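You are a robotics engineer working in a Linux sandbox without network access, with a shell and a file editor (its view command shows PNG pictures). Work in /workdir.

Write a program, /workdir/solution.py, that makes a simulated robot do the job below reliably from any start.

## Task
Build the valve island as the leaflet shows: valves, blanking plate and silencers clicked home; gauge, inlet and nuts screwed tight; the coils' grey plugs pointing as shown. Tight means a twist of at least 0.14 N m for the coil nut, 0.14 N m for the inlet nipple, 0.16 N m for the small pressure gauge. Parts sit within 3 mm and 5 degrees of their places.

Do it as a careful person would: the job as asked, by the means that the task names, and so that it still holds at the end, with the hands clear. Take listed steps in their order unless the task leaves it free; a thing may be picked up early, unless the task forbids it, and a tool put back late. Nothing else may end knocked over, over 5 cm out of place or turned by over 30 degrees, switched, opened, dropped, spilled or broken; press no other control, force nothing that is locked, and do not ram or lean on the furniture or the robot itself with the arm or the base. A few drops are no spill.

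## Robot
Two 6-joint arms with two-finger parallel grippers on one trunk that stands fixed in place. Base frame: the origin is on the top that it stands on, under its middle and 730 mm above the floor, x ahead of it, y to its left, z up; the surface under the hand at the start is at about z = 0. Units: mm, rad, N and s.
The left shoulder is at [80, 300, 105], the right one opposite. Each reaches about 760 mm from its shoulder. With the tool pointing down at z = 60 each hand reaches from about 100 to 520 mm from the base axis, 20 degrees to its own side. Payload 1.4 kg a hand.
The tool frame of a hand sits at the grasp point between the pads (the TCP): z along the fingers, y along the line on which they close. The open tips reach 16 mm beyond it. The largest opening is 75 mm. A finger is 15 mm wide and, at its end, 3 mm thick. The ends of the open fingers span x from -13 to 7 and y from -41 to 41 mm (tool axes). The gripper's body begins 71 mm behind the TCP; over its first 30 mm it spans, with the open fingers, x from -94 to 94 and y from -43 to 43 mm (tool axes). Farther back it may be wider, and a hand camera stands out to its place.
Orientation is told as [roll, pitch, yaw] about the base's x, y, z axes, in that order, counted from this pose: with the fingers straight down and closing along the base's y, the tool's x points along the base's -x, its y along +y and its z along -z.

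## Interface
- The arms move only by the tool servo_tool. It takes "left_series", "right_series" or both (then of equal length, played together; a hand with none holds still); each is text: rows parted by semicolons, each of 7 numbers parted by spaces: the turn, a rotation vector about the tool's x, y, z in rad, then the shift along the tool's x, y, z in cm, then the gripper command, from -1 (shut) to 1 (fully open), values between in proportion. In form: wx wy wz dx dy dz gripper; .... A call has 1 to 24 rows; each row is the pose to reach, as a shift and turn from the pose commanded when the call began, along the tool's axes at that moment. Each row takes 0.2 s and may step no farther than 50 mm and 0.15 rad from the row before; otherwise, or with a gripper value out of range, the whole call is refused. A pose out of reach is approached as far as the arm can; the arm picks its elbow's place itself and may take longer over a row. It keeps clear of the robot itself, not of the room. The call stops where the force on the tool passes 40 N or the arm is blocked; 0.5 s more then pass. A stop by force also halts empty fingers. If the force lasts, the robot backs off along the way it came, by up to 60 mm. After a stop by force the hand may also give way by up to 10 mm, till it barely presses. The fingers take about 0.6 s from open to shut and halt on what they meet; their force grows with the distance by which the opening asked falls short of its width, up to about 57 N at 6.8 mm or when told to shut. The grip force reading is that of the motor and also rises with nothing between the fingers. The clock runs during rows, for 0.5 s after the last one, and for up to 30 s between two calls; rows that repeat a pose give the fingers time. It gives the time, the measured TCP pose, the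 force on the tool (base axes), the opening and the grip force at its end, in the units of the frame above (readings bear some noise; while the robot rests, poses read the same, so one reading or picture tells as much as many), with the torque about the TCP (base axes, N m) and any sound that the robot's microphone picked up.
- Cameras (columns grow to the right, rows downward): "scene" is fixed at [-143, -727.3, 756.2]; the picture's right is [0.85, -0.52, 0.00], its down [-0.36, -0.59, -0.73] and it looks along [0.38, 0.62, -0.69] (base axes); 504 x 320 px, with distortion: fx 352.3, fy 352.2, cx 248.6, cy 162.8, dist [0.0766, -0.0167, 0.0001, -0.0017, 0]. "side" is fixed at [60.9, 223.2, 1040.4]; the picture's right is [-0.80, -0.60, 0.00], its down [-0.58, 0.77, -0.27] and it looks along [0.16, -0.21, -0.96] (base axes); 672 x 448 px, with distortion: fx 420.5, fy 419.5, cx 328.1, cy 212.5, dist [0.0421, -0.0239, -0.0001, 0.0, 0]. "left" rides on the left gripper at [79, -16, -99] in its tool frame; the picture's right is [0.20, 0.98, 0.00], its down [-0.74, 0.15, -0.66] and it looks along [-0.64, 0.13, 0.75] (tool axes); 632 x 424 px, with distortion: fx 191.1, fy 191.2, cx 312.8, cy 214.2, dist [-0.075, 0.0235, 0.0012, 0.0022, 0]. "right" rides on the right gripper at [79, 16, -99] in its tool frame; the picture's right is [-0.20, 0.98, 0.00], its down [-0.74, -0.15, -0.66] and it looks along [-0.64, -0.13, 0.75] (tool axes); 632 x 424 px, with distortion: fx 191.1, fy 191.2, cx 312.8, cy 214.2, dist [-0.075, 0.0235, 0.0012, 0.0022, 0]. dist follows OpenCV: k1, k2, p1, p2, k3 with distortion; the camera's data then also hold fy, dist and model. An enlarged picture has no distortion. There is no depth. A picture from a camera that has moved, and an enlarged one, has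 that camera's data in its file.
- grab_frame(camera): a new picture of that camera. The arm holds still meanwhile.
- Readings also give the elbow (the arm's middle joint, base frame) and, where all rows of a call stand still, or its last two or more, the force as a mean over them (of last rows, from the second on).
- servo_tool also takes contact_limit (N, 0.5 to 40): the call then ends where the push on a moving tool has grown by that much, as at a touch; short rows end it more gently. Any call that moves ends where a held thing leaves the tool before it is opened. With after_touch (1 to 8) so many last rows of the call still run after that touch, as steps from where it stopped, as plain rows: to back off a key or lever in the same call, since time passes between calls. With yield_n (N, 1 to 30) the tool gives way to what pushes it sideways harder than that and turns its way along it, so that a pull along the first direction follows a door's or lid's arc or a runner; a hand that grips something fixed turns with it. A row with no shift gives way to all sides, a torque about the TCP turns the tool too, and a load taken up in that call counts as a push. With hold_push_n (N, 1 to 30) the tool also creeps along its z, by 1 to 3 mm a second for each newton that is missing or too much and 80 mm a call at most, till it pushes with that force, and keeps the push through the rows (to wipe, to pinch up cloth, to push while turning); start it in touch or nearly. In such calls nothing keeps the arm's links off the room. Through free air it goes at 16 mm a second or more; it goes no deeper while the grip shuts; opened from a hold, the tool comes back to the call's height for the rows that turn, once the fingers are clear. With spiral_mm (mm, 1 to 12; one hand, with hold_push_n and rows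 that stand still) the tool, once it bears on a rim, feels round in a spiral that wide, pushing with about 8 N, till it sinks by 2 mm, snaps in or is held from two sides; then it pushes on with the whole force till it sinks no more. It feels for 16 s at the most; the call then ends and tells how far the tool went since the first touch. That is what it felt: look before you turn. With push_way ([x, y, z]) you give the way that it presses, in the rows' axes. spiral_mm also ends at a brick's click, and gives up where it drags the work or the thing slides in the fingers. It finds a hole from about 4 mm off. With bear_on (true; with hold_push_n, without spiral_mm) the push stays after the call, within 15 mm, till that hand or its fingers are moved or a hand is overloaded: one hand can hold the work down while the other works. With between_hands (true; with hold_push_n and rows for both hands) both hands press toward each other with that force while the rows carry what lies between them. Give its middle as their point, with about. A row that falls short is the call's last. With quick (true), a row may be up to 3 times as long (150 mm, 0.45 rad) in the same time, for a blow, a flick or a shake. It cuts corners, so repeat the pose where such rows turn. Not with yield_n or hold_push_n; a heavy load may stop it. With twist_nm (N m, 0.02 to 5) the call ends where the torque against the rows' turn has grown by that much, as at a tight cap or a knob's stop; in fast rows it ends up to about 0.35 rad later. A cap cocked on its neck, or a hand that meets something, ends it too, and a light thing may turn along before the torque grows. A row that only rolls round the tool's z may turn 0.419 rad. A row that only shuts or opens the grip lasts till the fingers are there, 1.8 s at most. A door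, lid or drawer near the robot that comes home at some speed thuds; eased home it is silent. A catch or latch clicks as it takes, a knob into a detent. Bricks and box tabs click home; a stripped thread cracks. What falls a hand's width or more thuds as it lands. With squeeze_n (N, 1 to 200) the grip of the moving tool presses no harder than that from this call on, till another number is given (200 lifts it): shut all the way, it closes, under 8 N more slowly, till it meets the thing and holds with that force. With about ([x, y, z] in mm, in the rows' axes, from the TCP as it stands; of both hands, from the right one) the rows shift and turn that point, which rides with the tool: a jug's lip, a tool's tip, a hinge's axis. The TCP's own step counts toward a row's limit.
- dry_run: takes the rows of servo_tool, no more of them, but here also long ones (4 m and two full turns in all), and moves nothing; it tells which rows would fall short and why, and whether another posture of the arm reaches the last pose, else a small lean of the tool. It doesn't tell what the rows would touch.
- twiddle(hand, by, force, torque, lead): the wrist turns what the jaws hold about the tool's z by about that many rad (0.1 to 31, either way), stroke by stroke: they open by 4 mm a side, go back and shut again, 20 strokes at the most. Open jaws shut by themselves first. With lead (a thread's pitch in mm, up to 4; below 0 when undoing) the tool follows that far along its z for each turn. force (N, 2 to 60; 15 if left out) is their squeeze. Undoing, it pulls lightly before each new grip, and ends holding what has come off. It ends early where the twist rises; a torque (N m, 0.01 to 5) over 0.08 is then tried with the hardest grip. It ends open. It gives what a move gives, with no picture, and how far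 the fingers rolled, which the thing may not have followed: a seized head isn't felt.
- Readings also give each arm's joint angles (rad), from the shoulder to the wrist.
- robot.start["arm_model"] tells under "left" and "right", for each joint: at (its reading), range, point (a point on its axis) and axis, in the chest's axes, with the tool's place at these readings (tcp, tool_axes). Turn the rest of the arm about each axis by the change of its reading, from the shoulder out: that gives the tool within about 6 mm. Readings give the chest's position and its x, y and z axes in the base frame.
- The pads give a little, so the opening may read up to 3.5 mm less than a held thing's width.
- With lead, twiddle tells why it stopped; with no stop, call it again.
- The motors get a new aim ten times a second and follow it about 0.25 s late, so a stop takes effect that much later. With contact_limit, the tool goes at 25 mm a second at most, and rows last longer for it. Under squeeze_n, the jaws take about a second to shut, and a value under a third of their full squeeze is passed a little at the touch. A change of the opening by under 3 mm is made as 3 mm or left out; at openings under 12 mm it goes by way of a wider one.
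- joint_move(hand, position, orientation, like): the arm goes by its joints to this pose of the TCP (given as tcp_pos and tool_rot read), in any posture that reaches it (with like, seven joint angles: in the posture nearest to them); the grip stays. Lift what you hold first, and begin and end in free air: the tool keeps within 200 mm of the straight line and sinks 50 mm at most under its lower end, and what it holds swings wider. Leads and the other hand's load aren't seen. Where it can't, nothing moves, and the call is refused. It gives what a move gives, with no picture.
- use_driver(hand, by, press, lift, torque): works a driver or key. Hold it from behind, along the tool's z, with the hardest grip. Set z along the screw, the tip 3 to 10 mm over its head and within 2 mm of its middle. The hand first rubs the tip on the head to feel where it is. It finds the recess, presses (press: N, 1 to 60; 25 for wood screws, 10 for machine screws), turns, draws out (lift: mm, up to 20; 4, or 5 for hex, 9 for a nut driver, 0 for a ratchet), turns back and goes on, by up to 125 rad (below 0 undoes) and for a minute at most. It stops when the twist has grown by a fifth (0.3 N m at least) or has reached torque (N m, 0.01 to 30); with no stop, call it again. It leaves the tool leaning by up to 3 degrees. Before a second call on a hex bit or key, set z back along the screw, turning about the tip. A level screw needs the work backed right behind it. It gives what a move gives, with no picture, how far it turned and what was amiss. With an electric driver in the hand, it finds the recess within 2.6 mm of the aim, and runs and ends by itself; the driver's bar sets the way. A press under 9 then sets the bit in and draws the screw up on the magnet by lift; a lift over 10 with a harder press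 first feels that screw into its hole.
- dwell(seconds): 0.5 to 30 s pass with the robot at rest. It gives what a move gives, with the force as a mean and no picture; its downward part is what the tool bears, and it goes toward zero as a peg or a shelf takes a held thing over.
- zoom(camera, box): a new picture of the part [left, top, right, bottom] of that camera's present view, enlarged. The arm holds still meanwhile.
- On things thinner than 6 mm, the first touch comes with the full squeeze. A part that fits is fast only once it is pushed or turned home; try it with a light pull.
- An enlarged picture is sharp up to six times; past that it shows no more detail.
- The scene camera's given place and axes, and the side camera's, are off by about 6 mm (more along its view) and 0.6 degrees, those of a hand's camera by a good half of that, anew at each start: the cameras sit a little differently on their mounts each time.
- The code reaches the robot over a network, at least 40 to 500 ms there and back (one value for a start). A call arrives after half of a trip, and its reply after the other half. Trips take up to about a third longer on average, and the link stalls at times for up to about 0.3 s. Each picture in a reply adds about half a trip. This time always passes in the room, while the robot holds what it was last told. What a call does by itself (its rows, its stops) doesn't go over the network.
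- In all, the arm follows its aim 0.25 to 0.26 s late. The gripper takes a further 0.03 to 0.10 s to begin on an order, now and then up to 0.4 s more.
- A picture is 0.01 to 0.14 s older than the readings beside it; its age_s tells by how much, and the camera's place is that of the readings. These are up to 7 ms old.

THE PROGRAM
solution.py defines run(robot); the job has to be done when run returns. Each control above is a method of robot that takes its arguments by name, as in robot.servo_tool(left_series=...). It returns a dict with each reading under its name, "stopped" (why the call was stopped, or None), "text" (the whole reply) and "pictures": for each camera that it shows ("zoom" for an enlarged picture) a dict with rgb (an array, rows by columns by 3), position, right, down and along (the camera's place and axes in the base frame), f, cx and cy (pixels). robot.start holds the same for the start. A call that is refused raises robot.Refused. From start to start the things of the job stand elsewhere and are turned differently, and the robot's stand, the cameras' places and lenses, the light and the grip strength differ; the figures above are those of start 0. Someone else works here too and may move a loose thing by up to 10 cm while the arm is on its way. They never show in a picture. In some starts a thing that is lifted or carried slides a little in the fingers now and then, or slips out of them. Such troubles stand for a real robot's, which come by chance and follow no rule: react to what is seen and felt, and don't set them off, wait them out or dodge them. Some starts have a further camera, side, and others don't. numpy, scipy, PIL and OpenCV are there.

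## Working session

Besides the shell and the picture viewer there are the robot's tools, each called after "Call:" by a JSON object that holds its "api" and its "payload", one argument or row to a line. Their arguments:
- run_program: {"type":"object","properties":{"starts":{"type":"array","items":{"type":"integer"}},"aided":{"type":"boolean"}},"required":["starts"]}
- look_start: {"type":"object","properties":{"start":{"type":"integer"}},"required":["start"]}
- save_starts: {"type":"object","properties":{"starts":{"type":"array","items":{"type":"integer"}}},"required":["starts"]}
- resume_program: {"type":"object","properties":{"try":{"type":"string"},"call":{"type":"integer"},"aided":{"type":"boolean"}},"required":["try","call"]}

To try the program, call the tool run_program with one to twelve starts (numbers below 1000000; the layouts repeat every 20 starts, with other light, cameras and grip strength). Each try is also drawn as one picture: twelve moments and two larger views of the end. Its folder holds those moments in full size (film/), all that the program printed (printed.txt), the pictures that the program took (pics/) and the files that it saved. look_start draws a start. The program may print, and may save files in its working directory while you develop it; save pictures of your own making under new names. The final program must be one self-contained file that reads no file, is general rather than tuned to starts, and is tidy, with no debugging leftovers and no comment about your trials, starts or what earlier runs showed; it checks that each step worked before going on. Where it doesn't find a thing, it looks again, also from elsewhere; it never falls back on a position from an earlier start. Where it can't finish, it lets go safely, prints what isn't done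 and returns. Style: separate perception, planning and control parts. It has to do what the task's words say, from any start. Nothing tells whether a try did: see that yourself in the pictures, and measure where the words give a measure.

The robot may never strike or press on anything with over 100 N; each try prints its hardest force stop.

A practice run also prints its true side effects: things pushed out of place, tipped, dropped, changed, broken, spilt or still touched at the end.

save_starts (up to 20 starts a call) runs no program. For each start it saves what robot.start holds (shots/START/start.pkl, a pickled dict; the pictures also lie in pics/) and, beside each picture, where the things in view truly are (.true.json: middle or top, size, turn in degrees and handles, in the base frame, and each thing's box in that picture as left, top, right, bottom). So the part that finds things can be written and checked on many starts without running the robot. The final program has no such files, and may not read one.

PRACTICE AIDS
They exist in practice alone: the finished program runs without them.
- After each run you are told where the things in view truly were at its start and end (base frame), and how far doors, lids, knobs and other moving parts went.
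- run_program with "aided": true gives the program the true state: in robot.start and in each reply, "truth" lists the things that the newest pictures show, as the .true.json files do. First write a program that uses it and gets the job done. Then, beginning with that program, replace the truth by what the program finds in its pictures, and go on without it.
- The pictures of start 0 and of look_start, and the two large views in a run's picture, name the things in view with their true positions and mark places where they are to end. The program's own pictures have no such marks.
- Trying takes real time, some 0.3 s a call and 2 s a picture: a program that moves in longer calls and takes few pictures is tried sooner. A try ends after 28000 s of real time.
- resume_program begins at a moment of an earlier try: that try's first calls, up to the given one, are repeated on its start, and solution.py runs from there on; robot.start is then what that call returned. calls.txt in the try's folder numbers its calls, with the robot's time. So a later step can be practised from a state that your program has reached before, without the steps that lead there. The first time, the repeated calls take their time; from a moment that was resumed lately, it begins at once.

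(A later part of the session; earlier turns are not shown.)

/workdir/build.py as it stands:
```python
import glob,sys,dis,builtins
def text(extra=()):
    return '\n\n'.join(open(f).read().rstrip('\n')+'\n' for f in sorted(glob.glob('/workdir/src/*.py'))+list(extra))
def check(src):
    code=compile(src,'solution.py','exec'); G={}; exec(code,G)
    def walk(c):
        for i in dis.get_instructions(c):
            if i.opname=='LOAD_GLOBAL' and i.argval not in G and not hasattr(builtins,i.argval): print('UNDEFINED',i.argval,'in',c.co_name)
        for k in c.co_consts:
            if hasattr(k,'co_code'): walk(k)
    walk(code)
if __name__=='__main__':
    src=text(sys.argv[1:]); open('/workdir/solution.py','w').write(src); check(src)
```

View /tmp/a.png

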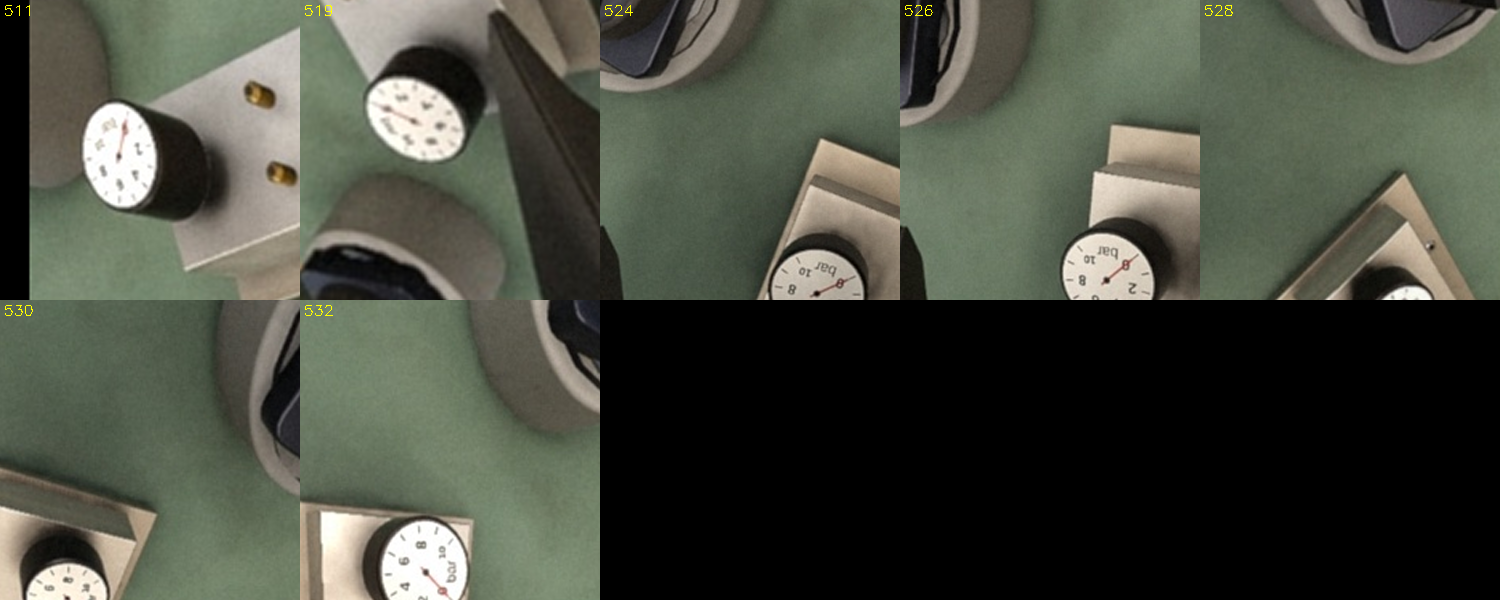

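```bash
cd /workdir && grep -n "POLE_GUARD" -r src && sed -n 150,290p src/40_finding.py
```

```text
src/40_finding.py:255:                   for thing in [*known, *taken] if thing.kind or thing.shape in (FOOT_PLATE, POLE_GUARD)):
    """The best fit from these poses; or a look-alike turn of it that is better by this margin."""
    def fit(start, bands):
        found = fit_edges(kind.shape, start, pictures, bands, information(5, 0.15), others)
        judge(kind.shape, found, pictures)
        found.score += sum(hole_support(hole, found.place, picture)
                           for hole, picture in product(kind.holes, pictures)) / len(pictures)
        return found

    best = max((fit(start, widths) for start in starts), key=lambda fit: fit.score)
    if kind.twins and margin < 1:
        best, *twins = (fit(best.place @ twin, (1.3, *widths[-1:] * 2)) for twin in [np.eye(4), *kind.twins])
        best = max(best, *twins, key=lambda fit: fit.score - margin * abs(fit.score) * (fit is not best))
    return best


@cache
def attitudes(kind, rest=None):
    """Unlike turns about the kind's centre: those of one way of resting, or else any."""
    period = 2 * np.pi / min(kind.shape.folds, 12)
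    ups = [up for up in sphere_points(26 * min(kind.shape.folds, 3))
           if np.arctan2(up[1], up[0]) % (2 * np.pi) < period] if rest is None else [kind.ups[rest]]
    turns = turn(Z, circle_steps(12)) @ np.array([aligning(up, Z) for up in ups])[:, None]
    turns = turns.reshape(-1, 4, 4) @ inverse(shift(*kind.shape.centre))
    return turns[kind.shape.unlike(turns, 0.2 * kind.shape.radius, 400)]


def search_part(kind, spot, pictures, ground, others=()):
    """The best fit of a kind, at rest or leaning, that lies about a spot of the table."""
    def dropped(turns):
        places = moved(turns, [*spot[:2], 0])
        return moved(places, -support_gap(shape, places, ground)[:, None] * Z)

    def unlikely(places):
        return shape.radius * np.clip(np.abs(support_gap(shape, places, ground)) - 3, 0, 12)

    shape, reach = kind.shape, 2 + kind.shape.radius / 10
    searches = [climb(shape, dropped(attitudes(kind, rest)), pictures, [(6, 24, 1.6), (3, 30, 0.8), (1, 50, 0.3)],
                      np.array([reach, reach, 1, 0, 0, 0.15]), unlikely) for rest in range(len(kind.ups))]
    rounds = [(30, 8, 1.6), (10, 24, 1), (5, 50, 0.6), (3, 60, 0.3)]
    searches.append(climb(shape, dropped(attitudes(kind)), pictures, rounds, np.repeat([reach, 0.15], 3), unlikely))
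    places, scores = map(np.concatenate, zip(*searches))
    if scores.max() < 0.25 * shape.looks[2].mean():
        return Fit(places[0])
    return fit_part(kind, places[scores > 0.6 * scores.max()], pictures, others)


def certain(fit):
    return fit.colour > 0.1 and fit.share > 0.55 and fit.colour + 2 * fit.share > 1.8


def believable(fit):
    return certain(fit) or fit.colour > 0.3 and fit.share > 0.42 and fit.colour + 2 * fit.share > 1.55


class ColourMap:
    """For each cell of the table: how much the pictures speak for each material above it."""

    CELL = 4.0

    def __init__(self, pictures, ground, low, high):
        self.cells = grid_of(*[np.arange(a, b, self.CELL) for a, b in zip(low, high)], [0.0])[:, :, 0]
        self.cells[..., 2] = ground.height(self.cells)
        self.levels = {height: self.gather(pictures, height) for height in (4, 10, 24)}

    def gather(self, pictures, height):
        points = (self.cells + height * Z).reshape(-1, 3)
        sums, counts = np.zeros((STEEL, len(points))), np.zeros(len(points))
        for picture in pictures:
            local = carry(inverse(picture.camera), points)
            inside = np.flatnonzero(picture.holds(picture.pixels(local)) & (local[:, 2] > 20))
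            odds, seen = picture.evidence(local[inside], np.arange(STEEL)[:, None])
            sums[:, inside] += odds
            counts[inside] += seen
        return (sums / np.maximum(counts, 1.5)).reshape(STEEL, *self.cells.shape[:2])

    def peaks(self, materials, count):
        """The spots where these materials show most."""
        odds = np.max([cv2.GaussianBlur(self.levels[height][material], (0, 0), 1.2)
                       for height in (10, 24) for material in materials], 0)
        odds = cv2.GaussianBlur(odds, (0, 0), 1.0) - 9 * (self.cells[..., 2] > 95)
        tops = (odds == cv2.dilate(odds, np.ones((7, 7)))) & (odds > -0.35)
        return self.cells[tops][np.argsort(-odds[tops])[:count]]

    def clutter(self):
        """The cells that show neither table nor board."""
        bare = self.levels[4][[TABLE, WOOD]].max(0)
        return self.cells[(bare < -0.1) & np.isin(self.cells[..., 2].round(), (0, BOARD_TOP))]


def overlap(first, second):
    """The share of the smaller thing that lies within the other."""
    small, big = sorted((first, second), key=lambda thing: thing.shape.radius)
    if norm(small.centre - big.centre) > small.shape.radius + big.shape.radius:
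        return 0.0
    points = small.shape.centre + 0.7 * (small.shape.outline - small.shape.centre)
    return (big.shape.depth(carry(inverse(big.place) @ small.place, points)) > -1).mean()


def find_parts(wanted, pictures, colours, ground, known):
    """The best fits for the wanted {kind: number} that keep out of the known things."""
    found = []
    for kind, number in wanted.items():
        for spot in colours.peaks(kind.colours, 2 * number + 10):
            taken = [thing for thing, fit in found if fit.share > 0.6 and fit.colour > 0.65]
            if any(thing.shape.depth(carry(inverse(thing.place), [spot + 10 * Z]))[0] > 0
                   for thing in [*known, *taken] if thing.kind or thing.shape in (FOOT_PLATE, POLE_GUARD)):
                continue
            near = [thing for thing in [*known, *taken] if norm(thing.centre - spot) < thing.shape.radius + 60]
            views = best_views(pictures, spot + 12 * Z, 12, 4, near)
            fit = views and search_part(kind, spot, views, ground, near)
            if fit and believable(fit):
                found.append((Thing(kind.shape, fit.place, kind), fit))
    chosen = []
    for thing, fit in sorted(found, key=lambda pair: -pair[1].score * pair[1].share ** 2):
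        if (sum(other.kind is thing.kind for other in chosen) < wanted[thing.kind]
                and all(overlap(thing, other) < 0.2 for other in [*known, *chosen] if other.kind)):
            chosen.append(thing)
    return chosen
```

```bash
cd /workdir; wc -l src/*.py; diff -r backup/src_051 src
```

```text
    20 src/00_head.py
   153 src/10_geometry.py
   190 src/20_solids.py
   119 src/25_models.py
   117 src/27_kinds.py
   331 src/30_pictures.py
    87 src/35_calibration.py
   267 src/40_finding.py
   211 src/45_scene.py
   215 src/50_space.py
   347 src/55_grasps.py
    78 src/57_berth.py
   168 src/60_arm.py
   209 src/62_cell.py
   164 src/65_handling.py
   178 src/67_fitting.py
    90 src/68_screwing.py
   146 src/70_job.py
  3090 total
diff -r backup/src_051/40_finding.py src/40_finding.py
196,197c196,197
< def believable(fit):
<     return fit.colour > 0.3 and fit.share > 0.42 and fit.colour + 2 * fit.share > 1.55
---
> def certain(fit):
>     return fit.colour > 0.1 and fit.share > 0.55 and fit.colour + 2 * fit.share > 1.8
200,201c200,201
< def certain(fit):
<     return fit.colour > 0.15 and fit.share > 0.55 and fit.colour + 2 * fit.share > 1.8
---
> def believable(fit):
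>     return certain(fit) or fit.colour > 0.3 and fit.share > 0.42 and fit.colour + 2 * fit.share > 1.55
252c252
<         for spot in colours.peaks(kind.colours, 2 * number + 2 + 8 * (BLACK in kind.colours)):
---
>         for spot in colours.peaks(kind.colours, 2 * number + 10):
255c255
<                    for thing in [*known, *taken] if thing.kind or thing.shape is FOOT_PLATE):
---
>                    for thing in [*known, *taken] if thing.kind or thing.shape in (FOOT_PLATE, POLE_GUARD)):
diff -r backup/src_051/45_scene.py src/45_scene.py
168a169,170
>         right, seen = np.sum([colours_in_place(part.shape, fit.place, picture, near) for picture in pictures], 0)
>         fit.colour = max(fit.colour, right / max(seen, 50.0))
diff -r backup/src_051/55_grasps.py src/55_grasps.py
85a86,90
> def closing_cost(arm, tools, widths, relief):
>     """A cost for each pose at which the fingers, shutting, would meet something else first."""
>     return 8 * np.isinf(strain(arm, tools, widths, relief, play=0.5, leeway=-0.1))
> 
> 
237c242,244
<             if np.isfinite(totals).any():
---
>             fine = np.isfinite(totals)
>             if fine.any():
>                 totals[fine] += closing_cost(arm, part.place @ grasps[fine], widths[fine], relief)
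304c311,312
<                  + strain(arm, part.place @ grasps.tools, grasps.widths, relief, play=play, leeway=-0.1))
---
>                  + strain(arm, part.place @ grasps.tools, grasps.widths, relief, play=play, leeway=-0.1)
>                  + closing_cost(arm, part.place @ grasps.tools, grasps.widths, relief))
```

```bash
cd /workdir && sed -i 's/if thing.kind or thing.shape in (FOOT_PLATE, POLE_GUARD)):/if thing.kind or thing.shape is FOOT_PLATE):/' src/40_finding.py && python build.py dev/log.py dev/x.py && awk 'length>120' src/*.py; cat dev/x.py; cat src/45_scene.py
```

```text
import re
TW=[]
def flush():
    if TW: print('   ',' '.join(TW)); TW.clear()
def heard(arm):
    t=' | '.join(l for l in arm.reply['text'].split('\n') if not re.match(r'(time_s|left_|right_|chest|stops so far|head pan|(left|right) joints allow)',l)); return t[:120]
def wrap(cls,name,after,before=None):
    f=cls[name] if isinstance(cls,dict) else getattr(cls,name)
    def g(*a,**k):
        b=before and before(*a); r=f(*a,**k); after(r,b,*a); return r
    if isinstance(cls,dict): cls[name]=g
    else: setattr(cls,name,g)
G_=globals()
def _play(r,b,arm,rows):
    h=heard(arm)
    if h.strip() and not r['stopped']: TW.append('<%d %s>'%(NCALL[0],h))
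wrap(Arm,'play',_play)
def _anch(r,b,arm):
    d=norm(arm.tool[:3,3]-b[0])
    if d>4: TW.append('DRIFT%.1f'%d)
    if arm.reply is b[1]: TW.append('ANCHOR REFUSED')
wrap(Arm,'anchor',_anch,lambda a:(a.tool[:3,3],a.reply))
def _refit(f,b,sc,part,pictures,*a):
    if len(pictures)==1: show('refit',pictures[0],[(part.shape,f.place)]); TW.append('refit %.2f %.2f d%.1f'%(f.share,f.colour,part.shape.apart(part.place,f.place)))
wrap(Scene,'refit',_refit)
def _seated(f,b,sc,part,P):
    show('seated',P,[(part.shape,f.place)]); s=between(sc.manifold.place@part.seat.centred,f.place); TW.append('seated %.2f %.2f z%.1f yaw%.1f'%(f.share,f.colour,s[2],np.degrees(s[5])))
wrap(Scene,'fit_seated',_seated)
def _fi(f,b,sc,P):
    show('sight',P,[*sc.having('held'),(sc.island,f.place)])
    if f.share<.6: TW.append('ISLAND %.2f'%f.share)
wrap(Scene,'fit_island',_fi)
def _held(f,b,part,tool,P,*a):
    d=norm(carry(f.place,part.shape.centre)-part.centre); a=np.degrees(norm(between(part.place,f.place)[3:]))
    if f.share<.55 or d>4 or a>4: TW.append('HELD %.2f d%.1f a%.0f'%(f.share,d,a)); show('held',P,[(part.shape,f.place)])
wrap(G_,'fit_held',_held)
wrap(Fitter,'sight',lambda r,b,F:TW.append('(%.1f %.1f %.1f)'%tuple(r)))
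wrap(Fitter,'push',lambda r,b,F,f:TW.append('p%d'%f))
wrap(Screwer,'twist',lambda r,b,F,t,a,*p:TW.append(('%.1f:'%a if a>.16 else '')+'%d'%(100*F.arm.moment[2])))
wrap(Fitter,'feel_round',lambda r,b,F:TW.append('FEEL'))
wrap(Screwer,'run_down',lambda r,b,F:TW.append('|'))
wrap(Arm,'set_opening',lambda r,b,a,o:o==0 and sys._getframe(2).f_code.co_name=='close_on' and TW.append('gap%.1f'%a.gap))
def _perf(J,m):
    flush(); print('[%d t%d]'%(NCALL[0],time.time()-T0),m.part.kind.name,m.arm.hand[0],'SEAT' if m.seat else 'stage %s'%m.rest[:3,3].round(),'c%.0f w%.0f'%(m.cost,m.width),np.degrees([np.pi-tilt_of(m.part.place@m.grasp),np.pi-tilt_of(m.goal@m.grasp)]).round(),m.part.centre.round()); return m.seat
def _perfd(r,b,J,m):
    flush(); dump()
    save_state(J.cell,'s%d'%SEATS.index(m.seat) if m.seat and r else 'm%d'%NCALL[0])
wrap(Job,'perform',_perfd,_perf)
wrap(Job,'check_over',lambda r,b,J,p,*a:(print('check',p.kind.name,' '.join(TW)[:250]),TW.clear()))
wrap(Arm,'take_up',lambda *a:0,lambda a:TW.append('<<%d %s>>'%(NCALL[0],heard(a))))
wrap(Handler,'recover',lambda *a:0,lambda *a:flush())
wrap(Cell,'search',lambda r,b,c,*a:print('  searched [%d]'%NCALL[0],a and np.round(a[0]),'missing',[k.name for k in c.scene.missing()]))
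def _sl(r,b,H,s):
    flush(); m=H.scene.manifold.place; print('slid',s.arm.hand[0],s.path[0][:2,3].round(),round(np.degrees(yaw_of(s.path[0]))),'->',s.path[-1][:2,3].round(),round(np.degrees(yaw_of(s.path[-1]))),'got',m[:2,3].round(),round(np.degrees(yaw_of(m))))
wrap(Handler,'slide_manifold',_sl)
wrap(Job,'berth_manifold',lambda r,b,J:save_state(J.cell,'b%d'%NCALL[0]))
wrap(Cell,'explore',lambda r,b,c:(check_found(c.scene),save_state(c,'a')))
_go=Cell.go
def go(self,arm,joints,relief,load=None):
    try: return _go(self,arm,joints,relief,load)
    except Setback as e:
        flush(); print('  GO FAILED',e,arm.hand,arm.aim,joints,'by',sys._getframe(1).f_code.co_name); save_state(self,'go%d'%NCALL[0]); pickle.dump((arm.hand,joints,load),open('go%d.pkl'%NCALL[0],'wb')); raise
Cell.go=go
_build=Job.build
def build(self):
    try: _build(self)
    except Exception as e:
        import traceback; flush()
        if not isinstance(e,(Setback,Stuck)): print(traceback.format_exc()[-900:])
        raise
Job.build=build
_run=run
def run(robot):
    try: _run(Counted(robot))
    except Exception as e:
        import traceback; flush(); print(traceback.format_exc()[-900:])
    finally: flush(); dump(); print('END',NCALL[0],'t',round(time.time()-T0),'cpu',round(time.process_time()),'mb',__import__('resource').getrusage(0).ru_maxrss>>10)
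# ======================================================================================
# Perception: what is known of the scene
# ======================================================================================

def prior_in(frame, shift_spread, turn_spread):
    """Spreads told in another frame (its pose in the thing's), as information on the thing's pose."""
    back = frame[:3, :3].T
    rates = np.block([[back, back @ np.cross(np.eye(3), frame[:3, 3]).T], [np.zeros((3, 3)), back]])
    return rates.T @ information(shift_spread, turn_spread) @ rates


def levelled_part(kind, place):
    """The pose with the nearest way of resting taken exactly, if it is close to one."""
    ups = carry(turn(Z, circle_steps(min(kind.shape.folds, 360))), [*kind.ups, -Z]).reshape(-1, 3) @ place[:3, :3].T
    up, centre = ups[ups[:, 2].argmax()], pose(position=carry(place, kind.shape.centre))
    return centre @ aligning(up, Z) @ inverse(centre) @ place if up[2] > np.cos(0.08) else place


def squared(kind, place):
    """Turns a round part about its own axis so that its x points as far up as it can."""
    lies = kind.shape.folds > 24 and np.hypot(*place[2, :2]) > 0.1
    return place @ turn(Z, np.arctan2(place[2, 1], place[2, 0]) * lies)


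@lru_cache(2)
def island_with(seats):
    return joined([(MANIFOLD, np.eye(4)), *[(seat.kind.shape, seat.centred) for seat in seats]])


def fit_held(part, tool, picture, others):
    """Fits a part between the fingers, where it can only slide or pivot along the pads."""
    prior = prior_in(inverse(part.place) @ tool, [3, 0.5, 3], [0.015, 0.08, 0.015])
    picture.expect(others)

    def fit(start):
        found = fit_edges(part.shape, start, [picture], (2, 1.2, 0.6, 0.35, 0.25), prior, expected=part.place)
        return judge(part.shape, found, [picture])

    pivots = tool @ shift(0, 0, 8) @ turn(Y, 0.09 * np.arange(-3, 4)) @ shift(0, 0, -8) @ inverse(tool)
    best = max(map(fit, pivots @ part.place), key=lambda fit: fit.score)
    if best.share < 0.65:
        steps = RANDOM.normal(size=(300, 6)) * [4, 0.3, 4, 0.01, 0.2, 0.01]
        starts = tool @ as_pose(steps) @ inverse(tool) @ part.place
        starts, _ = climb(part.shape, starts, [picture], [(10, 2, 0.5), (4, 30, 0.5)], np.repeat([1.5, 0.03], 3))
        best = max(best, *map(fit, starts), key=lambda fit: fit.score)
    return best


class Scene:
    def __init__(self, arms):
        self.feet = [Thing(FOOT_PLATE, shift(*arm.base)) for arm in arms]
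        self.barriers = [Thing(POLE, np.eye(4)), *[Thing(FOOT_GUARD, foot.place) for foot in self.feet]]
        self.boards, self.leaflet, self.table, self.manifold = [], None, None, None
        self.parts, self.clutter = [], np.zeros((0, 3))
        self.unexplored = [Thing(block(100, 800, -800, 800, 80), np.eye(4))]

    @property
    def furniture(self):
        return [*self.feet, *self.boards, *[thing for thing in [self.leaflet] if thing]]

    def having(self, state):
        return [part for part in self.parts if part.state == state]

    def loose(self, kind):
        return [part for part in self.having("loose") if part.kind is kind]

    def occupant(self, seat):
        return next((part for part in self.having("fitted") if part.seat is seat), None)

    def empty_seats(self):
        return [seat for seat in SEATS if not self.occupant(seat)]

    @property
    def island(self):
        """The manifold's shape with all that is fitted to it."""
        return island_with(tuple(part.seat for part in self.having("fitted")))

    def things(self, without=()):
        """All that stands on the table."""
        things = [*self.furniture, self.manifold, *self.having("loose"), *self.having("fitted")]
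        return [thing for thing in things if thing and thing not in without]

    def around(self, point, reach, without=()):
        return [thing for thing in self.things(without)
                if norm(thing.centre - point) < thing.shape.radius + reach]

    def obstacles(self, without=()):
        walls = [Thing(wall, self.table.place) for wall in WALLS if self.table]
        return [*self.things(without), *self.barriers, *walls, *self.unexplored]

    def near_island(self):
        return [part for part in self.having("loose") if norm(part.centre - self.manifold.centre) < 200]

    def fallen(self):
        """The loose parts that lie on the island."""
        return [part for part in self.near_island() if part.centre[2] > TOP
                and (np.abs(carry(inverse(self.manifold.place), part.centre)[:2]) < FLANGE).all()]

    def missing(self):
        return NEEDED - Counter(part.kind for part in self.parts)

    def move_manifold(self, place):
        for part in self.having("fitted"):
            part.place = place @ inverse(self.manifold.place) @ part.place
        self.manifold.place = place

    def fit_island(self, picture):
        """Fits the manifold, with all that is on it, near its known pose."""
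        others = [*self.having("held"), *self.near_island()]
        prior = information([10, 10, 4], [0.01, 0.01, 0.04])
        fits = [fit_edges(self.island, self.manifold.place, [picture], widths, prior, others)
                for widths in ((1.5, 0.8, 0.5, 0.3), (5, 3, 1.5, 0.8, 0.5, 0.3))]
        if max(fit.share for fit in fits) < 0.5:
            fits += [fit_edges(self.island, moved(self.manifold.place, 6 * way), [picture],
                               (4, 2, 1, 0.5, 0.3), prior, others) for way in (X, Y, Z, -X, -Y, -Z)]
        return max(fits, key=lambda fit: fit.share)

    def fit_seated(self, part, picture):
        """Fits a part on the axis of its seat, anywhere between its first touch and home."""
        near, home = self.around(part.centre, 80, [part]), self.manifold.place @ part.seat.centred
        picture.expect(near)
        yaws = {NIPPLE_KIND: [np.pi / 6], COIL_KIND: circle_steps(24)[1:]}.get(part.kind, [])
        starts = [home @ shift(0, 0, height) for height in np.arange(0, part.seat.travel + 1, 3.5)]
        starts += [home @ turn(Z, yaw) for yaw in yaws]
        prior = information([0.3, 0.3, 4], [0.005, 0.005, 0.2])
        fits = [fit_edges(part.shape, start, [picture], (2, 1.2, 0.7, 0.4), prior, near) for start in starts]
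        return max((judge(part.shape, fit, [picture]) for fit in fits), key=lambda fit: fit.score)

    def vanished(self, pictures):
        """The fitted parts of which these pictures show neither the colours nor the edges."""
        fitted = self.having("fitted")
        evidence = np.zeros((len(fitted), 4))
        for picture in pictures:
            fit = find_manifold(picture, self.manifold.place, self.island)
            things = [(part.shape, fit.place @ part.seat.centred) for part in fitted if fit.share > 0.55]
            for sums, thing in zip(evidence, things):
                others = [(MANIFOLD, fit.place), *self.near_island(), *[one for one in things if one is not thing]]
                edges = fit_edges(*thing, [picture], (1, 0.6), information(0.7, 0.01), others)
                sums += [*colours_in_place(*thing, picture, others), edges.matched, edges.length]
        return [part for part, (right, seen, matched, length) in zip(fitted, evidence)
                if seen > 150 and right / seen + 2 * matched / max(length, 1) < 1.25]

    def ground(self):
        """What loose parts may lie on."""
        return Relief([*self.furniture, self.manifold, *self.having("fitted")])

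    def lay(self, part, place):
        """Notes that a part lies loose at about this pose."""
        place = squared(part.kind, levelled_part(part.kind, place))
        gap = support_gap(part.kind.body, place, self.ground())
        part.place = moved(place, -gap * (-8 < gap < 3.5) * Z)
        part.state, part.seat, part.fast = "loose", None, False

    def refit(self, part, pictures, margin=1.0):
        """Fits a part that rests near its known pose."""
        near = self.around(part.centre, 80, [part])
        for picture in pictures:
            picture.expect(near)
        starts = [fit_edges(part.shape, moved(part.place, 3 * way), pictures, (2.5, 1.3),
                            information(4, 0.015), near).place for way in (0 * X, X, -X, Y, -Y)]
        starts = np.array([part.place, *starts])
        starts = starts[part.shape.unlike(starts, 0.7, 6)]
        fit = fit_part(part.kind, starts, pictures, near, (1.5, 0.8, 0.4), margin)
        if fit.share < 0.8:
            spread = np.repeat([3.0, 0.1], 3)
            starts, _ = climb(part.shape, part.place[None], pictures, [(6, 200, 1), (3, 40, 0.5)], spread)
            other = fit_part(part.kind, starts, pictures, near, (2.5, 1.5, 0.8, 0.4), margin)
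            fit = max(fit, other, key=lambda fit: fit.score)
        right, seen = np.sum([colours_in_place(part.shape, fit.place, picture, near) for picture in pictures], 0)
        fit.colour = max(fit.colour, right / max(seen, 50.0))
        return fit

    def blind_spots(self, pictures):
        """Spots that cover what these pictures leave unseen within the arms' reach, nearest the manifold first."""
        ground, feet = self.ground(), np.array([foot.place[:3, 3] for foot in self.feet])
        cells = grid_of(np.arange(100, 600, 10.0), np.arange(30 - TABLE_WIDTH / 2, TABLE_WIDTH / 2 - 20, 10), [0.0])
        cells = cells.reshape(-1, 3) + self.table.place[1, 3] * Y
        cells[:, 2] = ground.height(cells) + 8
        out = norm(cells[:, None] - feet).min(1)
        cells, views = cells[(out > 100) & (out < 530) & (cells[:, 2] < 60)], 0
        for picture in pictures:
            _, seen = picture.evidence(carry(inverse(picture.camera), cells), STEEL)
            views += seen & ~ground.hides(cells, unit(picture.camera[:3, 3] - cells))
        cells, spots = cells[np.broadcast_to(views, len(cells)) < 3], []
        while len(cells):
            spots.append(cells[(norm(cells - self.manifold.centre) + 40 * RANDOM.random(len(cells))).argmin()])
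            cells = cells[norm(cells - spots[-1]) > 90]
        return spots

    def update(self, pictures):
        """Checks the loose parts that these pictures show, and searches them for missing ones."""
        for part in self.having("loose"):
            near = self.around(part.centre, 60, [part])
            views = best_views(pictures, part.centre, 0.7 * part.shape.radius, 3, near)
            if len(views) >= 2:
                fit = self.refit(part, views)
                part.place = fit.place
                if not certain(fit):
                    self.parts.remove(part)
        known = self.things()
        for picture in pictures:
            picture.expect(known)
        ground = self.ground()
        far, middle, _ = self.table.place[:3, 3]
        colours = ColourMap(pictures, ground, (60, middle - TABLE_WIDTH / 2), (far, middle + TABLE_WIDTH / 2))
        self.parts += find_parts(self.missing(), pictures, colours, ground, known)
        for part in self.having("loose"):
            self.lay(part, part.place)
        if self.unexplored:
            cells = colours.clutter()
            self.clutter = cells[Relief(self.things()).height(cells, 5) <= cells[:, 2] + 1]
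```

```bash
cd /workdir && cat src/50_space.py
```

```text
# ======================================================================================
# Planning: free space, paths and viewpoints
# ======================================================================================

class Relief:
    """The heights of what stands on the table, for asking how clear of it points are."""

    CELL, CORNER, SIZE = 1.5, np.array([-150.0, -780.0]), (620, 1040)
    RADII = (0, 1.5, 3, 4.5, 7.5, 12, 21, 45)

    def __init__(self, things):
        heights = np.zeros(self.SIZE, np.float32)
        for shape, place in things:
            for solid in shape.solids:
                self.raise_to(heights, solid, place)
        self.layers = [heights]
        for inner, outer in zip(self.RADII, self.RADII[1:]):
            width = 2 * round((outer - inner) / self.CELL) + 1
            brush = cv2.getStructuringElement(cv2.MORPH_ELLIPSE, (width, width))
            self.layers.append(cv2.dilate(self.layers[-1], brush))
        self.layers = np.array(self.layers).reshape(len(self.RADII), -1)

    def cells(self, points):
        return np.rint((points[..., :2] - self.CORNER) / self.CELL).astype(np.int32).clip(
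            0, np.array(self.SIZE) - 1)

    def raise_to(self, heights, solid, place):
        cells = self.cells(carry(place, solid.corners))
        (x0, y0), (x1, y1) = cells.min(0), cells.max(0) + 1
        grid = np.moveaxis(np.mgrid[x0:x1, y0:y1], 0, -1) * self.CELL + self.CORNER
        top, bottom = np.full(grid.shape[:2], np.inf), np.full(grid.shape[:2], -np.inf)
        for *normal, offset in solid.planes @ inverse(place):
            level = (0.5 * np.hypot(*normal[:2]) - offset - grid @ normal[:2]) / (normal[2] or 1e-9)
            top, bottom = (np.minimum(top, level), bottom) if normal[2] >= 0 else (top, np.maximum(bottom, level))
        patch = heights[x0:x1, y0:y1]
        patch[:] = np.where(top >= bottom, np.maximum(patch, top), patch)

    def height(self, points, layer=0):
        cells = self.cells(points)
        return self.layers[layer][cells[..., 0] * self.SIZE[1] + cells[..., 1]]

    def hides(self, points, sights):
        """Whether something stands in the way from the points along these directions."""
        rays = points[..., None, :] + np.arange(4, 160, 8)[:, None] * sights[..., None, :]
        return (rays[..., 2] < self.height(rays)).any(-1)

    def clearance(self, points):
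        """The least clearance within each set of points, up to 21 mm; below 0 when inside."""
        cells = self.cells(points)
        index = cells[..., 0] * self.SIZE[1] + cells[..., 1]
        over = [(points[..., 2] - layer[index]).min(-1) for layer in self.layers[:-1]]
        sideways = [np.maximum(gap, radius) for gap, radius in zip(over[1:], self.RADII)]
        return np.min([over[0], *sideways], 0).clip(None, self.RADII[-2])


@cache
def hand_points(gap, side):
    """Points on the fingers' ends, on the rest of the hand, and the hand's corners."""
    shape = hand_shape(gap, side)
    ends = np.r_[Shape(finger_solids(gap), spacing=4.0).points, shape.corners]
    rest = np.r_[shape.points, shape.corners, shape.surface(120)[0]]
    return ends[ends[:, 2] > -14], rest[rest[:, 2] <= -14], shape.corners


def distance_to_rod(points, start, end):
    span, points = (end - start)[..., None, :], points - start[..., None, :]
    share = ((points * span).sum(-1) / (span * span).sum(-1)).clip(0, 1)
    return norm(points - share[..., None] * span).min(-1)


def limb_points(frames):
    """The knuckle, its motor, the wrist, the elbow, and the middles of forearm and upper arm."""
    shoulder, elbow, wrist, knuckle = (frame[..., :3, 3] for frame in frames[:4])
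    return np.stack([knuckle, knuckle - 60 * frames[3][..., :3, 0], wrist, elbow,
                     (wrist + elbow) / 2, (shoulder + elbow) / 2], -2)


def clear_of_itself(arm, joints, corners):
    """Whether the robot, going by its own readings, finds the hand off its arm and off the pole."""
    frames = link_frames(arm.base, joints)
    shoulder, elbow, _, knuckle = (frame[..., :3, 3] for frame in frames[:4])
    hand = carry(frames[-1], corners)
    return ((((knuckle - arm.base) * frames[0][..., :3, 0]).sum(-1) > 70)
            & (distance_to_rod(limb_points(frames)[..., :3, :], shoulder, elbow) > 145)
            & (distance_to_rod(hand, shoulder, elbow) > 60)
            & (distance_to_rod(hand, arm.base, shoulder) > 85)
            & (norm(hand[..., :2]).min(-1) > 62))


def room_for(arm, joints, gap, relief, load=None):
    """The clearance of the fingers' ends, and of the rest of the arm with the load's points."""
    ends, rest, corners = hand_points(int(np.ceil(gap)), arm.side)
    frames = link_frames(arm.foot, joints + arm.errors)
    limbs = limb_points(frames)
    free = ((limbs[..., 2] - relief.height(limbs, -1)).min(-1) > 50) & clear_of_itself(arm, joints, corners)
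    rest = relief.clearance(carry(frames[-1], rest if load is None else np.r_[rest, load]))
    return relief.clearance(carry(frames[-1], ends)), np.where(free, rest, np.minimum(rest, -10))


def folded(heading):
    """A posture with the hand high and near the arm's foot."""
    return np.array([heading, -0.3, 1.6, 1.45, 0.0, 0.0])


def postures_over(arm, tool, least):
    """Joints for ever higher poses over the tool's; upright, or leaning outward to reach farther."""
    across = unit(np.cross(tool[:3, 3] - arm.foot, Z))
    rises, leans = grid_of(least + np.array([0, 10, 20, 35, 50, 70]), [0, 0.08, 0.16, 0.25, 0.4]).reshape(-1, 2).T
    tools = pose(position=tool[:3, 3] + rises[:, None] * Z) @ turn(across, leans) @ pose(tool[:3, :3])
    joints = arm.joints_for(tools)
    return joints[joint_margin(joints) > 0.02]


def hover_over(arm, tool, relief, least, room, load=None):
    """The lowest posture over the tool's pose that has this much room, or else the roomiest."""
    joints = postures_over(arm, tool, least)
    if len(joints):
        return joints[np.minimum(np.minimum(*room_for(arm, joints, arm.opening, relief, load)), room).argmax()]
    return None


def tour(postures, start):
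    """The postures' indices in an order that keeps the ways short."""
    left, order = list(range(len(postures))), []
    while left:
        order.append(left.pop(norm(postures[left] - start).argmin()))
        start = postures[order[-1]]
    return order


def spread_out(points, count, first=0):
    """The indices of points that lie far from each other."""
    chosen, distances = [first], norm(points - points[first])
    while len(chosen) < min(count, len(points)):
        chosen.append(distances.argmax())
        distances = np.minimum(distances, norm(points - points[chosen[-1]]))
    return chosen


def way_lengths(path):
    return np.r_[0, np.cumsum(np.abs(np.diff(path, axis=0)) @ [400, 400, 400, 240, 170, 100])]


class Route:
    """Plans the joints from an arm's aim to a goal."""

    def __init__(self, arm, goal, relief, load=None):
        self.arm, self.goal, self.relief, self.load = arm, goal, relief, load
        self.at_start, self.at_goal = self.room(np.array([arm.aim, goal]))

    def room(self, joints):
        return np.minimum(*room_for(self.arm, joints, self.arm.gap, self.relief, self.load))

    def room_needed(self, path):
        """20 mm, but less near the ends."""
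        gone = way_lengths(path)
        return np.minimum(self.at_start + gone / 10, self.at_goal + (gone[-1] - gone) / 10).clip(None, 21) - 1

    @staticmethod
    def detours(joints):
        raised, fold = np.array([0, -0.55, -0.15, 0, 0, 0]), (folded(joints[0]) - joints) * [1, 1, 1, 1, 1, 0]
        return joints + np.array([0 * raised, raised / 4, raised / 2, fold / 2, raised, fold])

    def by_way_of(self, vias):
        corners = [self.arm.aim, *np.clip(vias, JOINT_LOW + 0.03, JOINT_HIGH - 0.03), self.goal]
        path = np.concatenate([np.linspace(a, b, 2 + int(np.abs(b - a).max() / 0.04))
                               for a, b in zip(corners, corners[1:])])
        lack = (self.room_needed(path) - self.room(path)).clip(0)
        return lack.max() + lack.mean(), vias, path

    def lowered(self, path):
        """The path, as low as there is room for, so that a load that slips doesn't fall far."""
        tools, gone = self.arm.tool_at(path), way_lengths(path)
        depths, going = np.zeros(len(path)), np.arange(1, len(path) - 1)
        while len(going):
            joints = self.arm.joints_for(moved(tools[going], -(depths[going, None] + 8) * Z))
            fine = joint_margin(joints) > 0.03
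            fine[fine] = self.room(joints[fine]) >= 20
            going = going[fine]
            depths[going] += 8
        depths = (depths + 1.5 * np.abs(gone[:, None] - gone)).min(1)
        joints = self.arm.joints_for(moved(tools, -depths[:, None] * Z))
        return np.where(depths[:, None] > 0, joints, path)

    def plan(self):
        """The path, by way of two higher postures where needed; None if there is none."""
        pairs, best = sorted(np.ndindex(6, 6), key=sum), (np.inf, None, None)
        for count in range(300):
            if count < len(pairs):
                vias = np.array([self.detours(self.arm.aim)[pairs[count][0]],
                                 self.detours(self.goal)[pairs[count][1]]])
            else:
                vias = best[1] + RANDOM.normal(size=(2, 6)) * RANDOM.random((2, 1)) * [0.3, 0.2, 0.3, 0.3, 0.3, 1]
            best = min(best, self.by_way_of(vias), key=lambda way: way[0])
            if best[0] <= count / 30:
                return best[2] if self.load is None else self.lowered(best[2])
        return None


def viewpoints(arm, target, distance, relief, slants=(0.3, 0.6, 0.9), load=None):
    """Clear postures whose camera sees the target past the fingers, and the lines of sight."""
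    sights = np.array([turn(Z, bearing)[:3, :3] @ [np.sin(slant), 0, np.cos(slant)]
                       for slant in slants for bearing in circle_steps(12)])
    looking = np.array([aligning(Z, -sight) for sight in sights])
    looking[:, :3, 3] = target + distance * sights
    cameras = (looking[:, None, None] @ turn(Z, circle_steps(16))[:, None]
               @ turn(X, [-0.2, -0.55]))
    joints = arm.joints_for(cameras.reshape(-1, 4, 4) @ inverse(arm.mount))
    sights = np.repeat(sights, 32, 0)
    fine = joint_margin(joints) > 0.1
    joints, sights = joints[fine], sights[fine]
    fine = tilt_of(arm.tool_at(joints) @ TOOL_DOWN) < 1.15
    joints, sights = joints[fine], sights[fine]
    fine = np.minimum(*room_for(arm, joints, arm.gap, relief, load)) >= 20
    return joints[fine], sights[fine]
```

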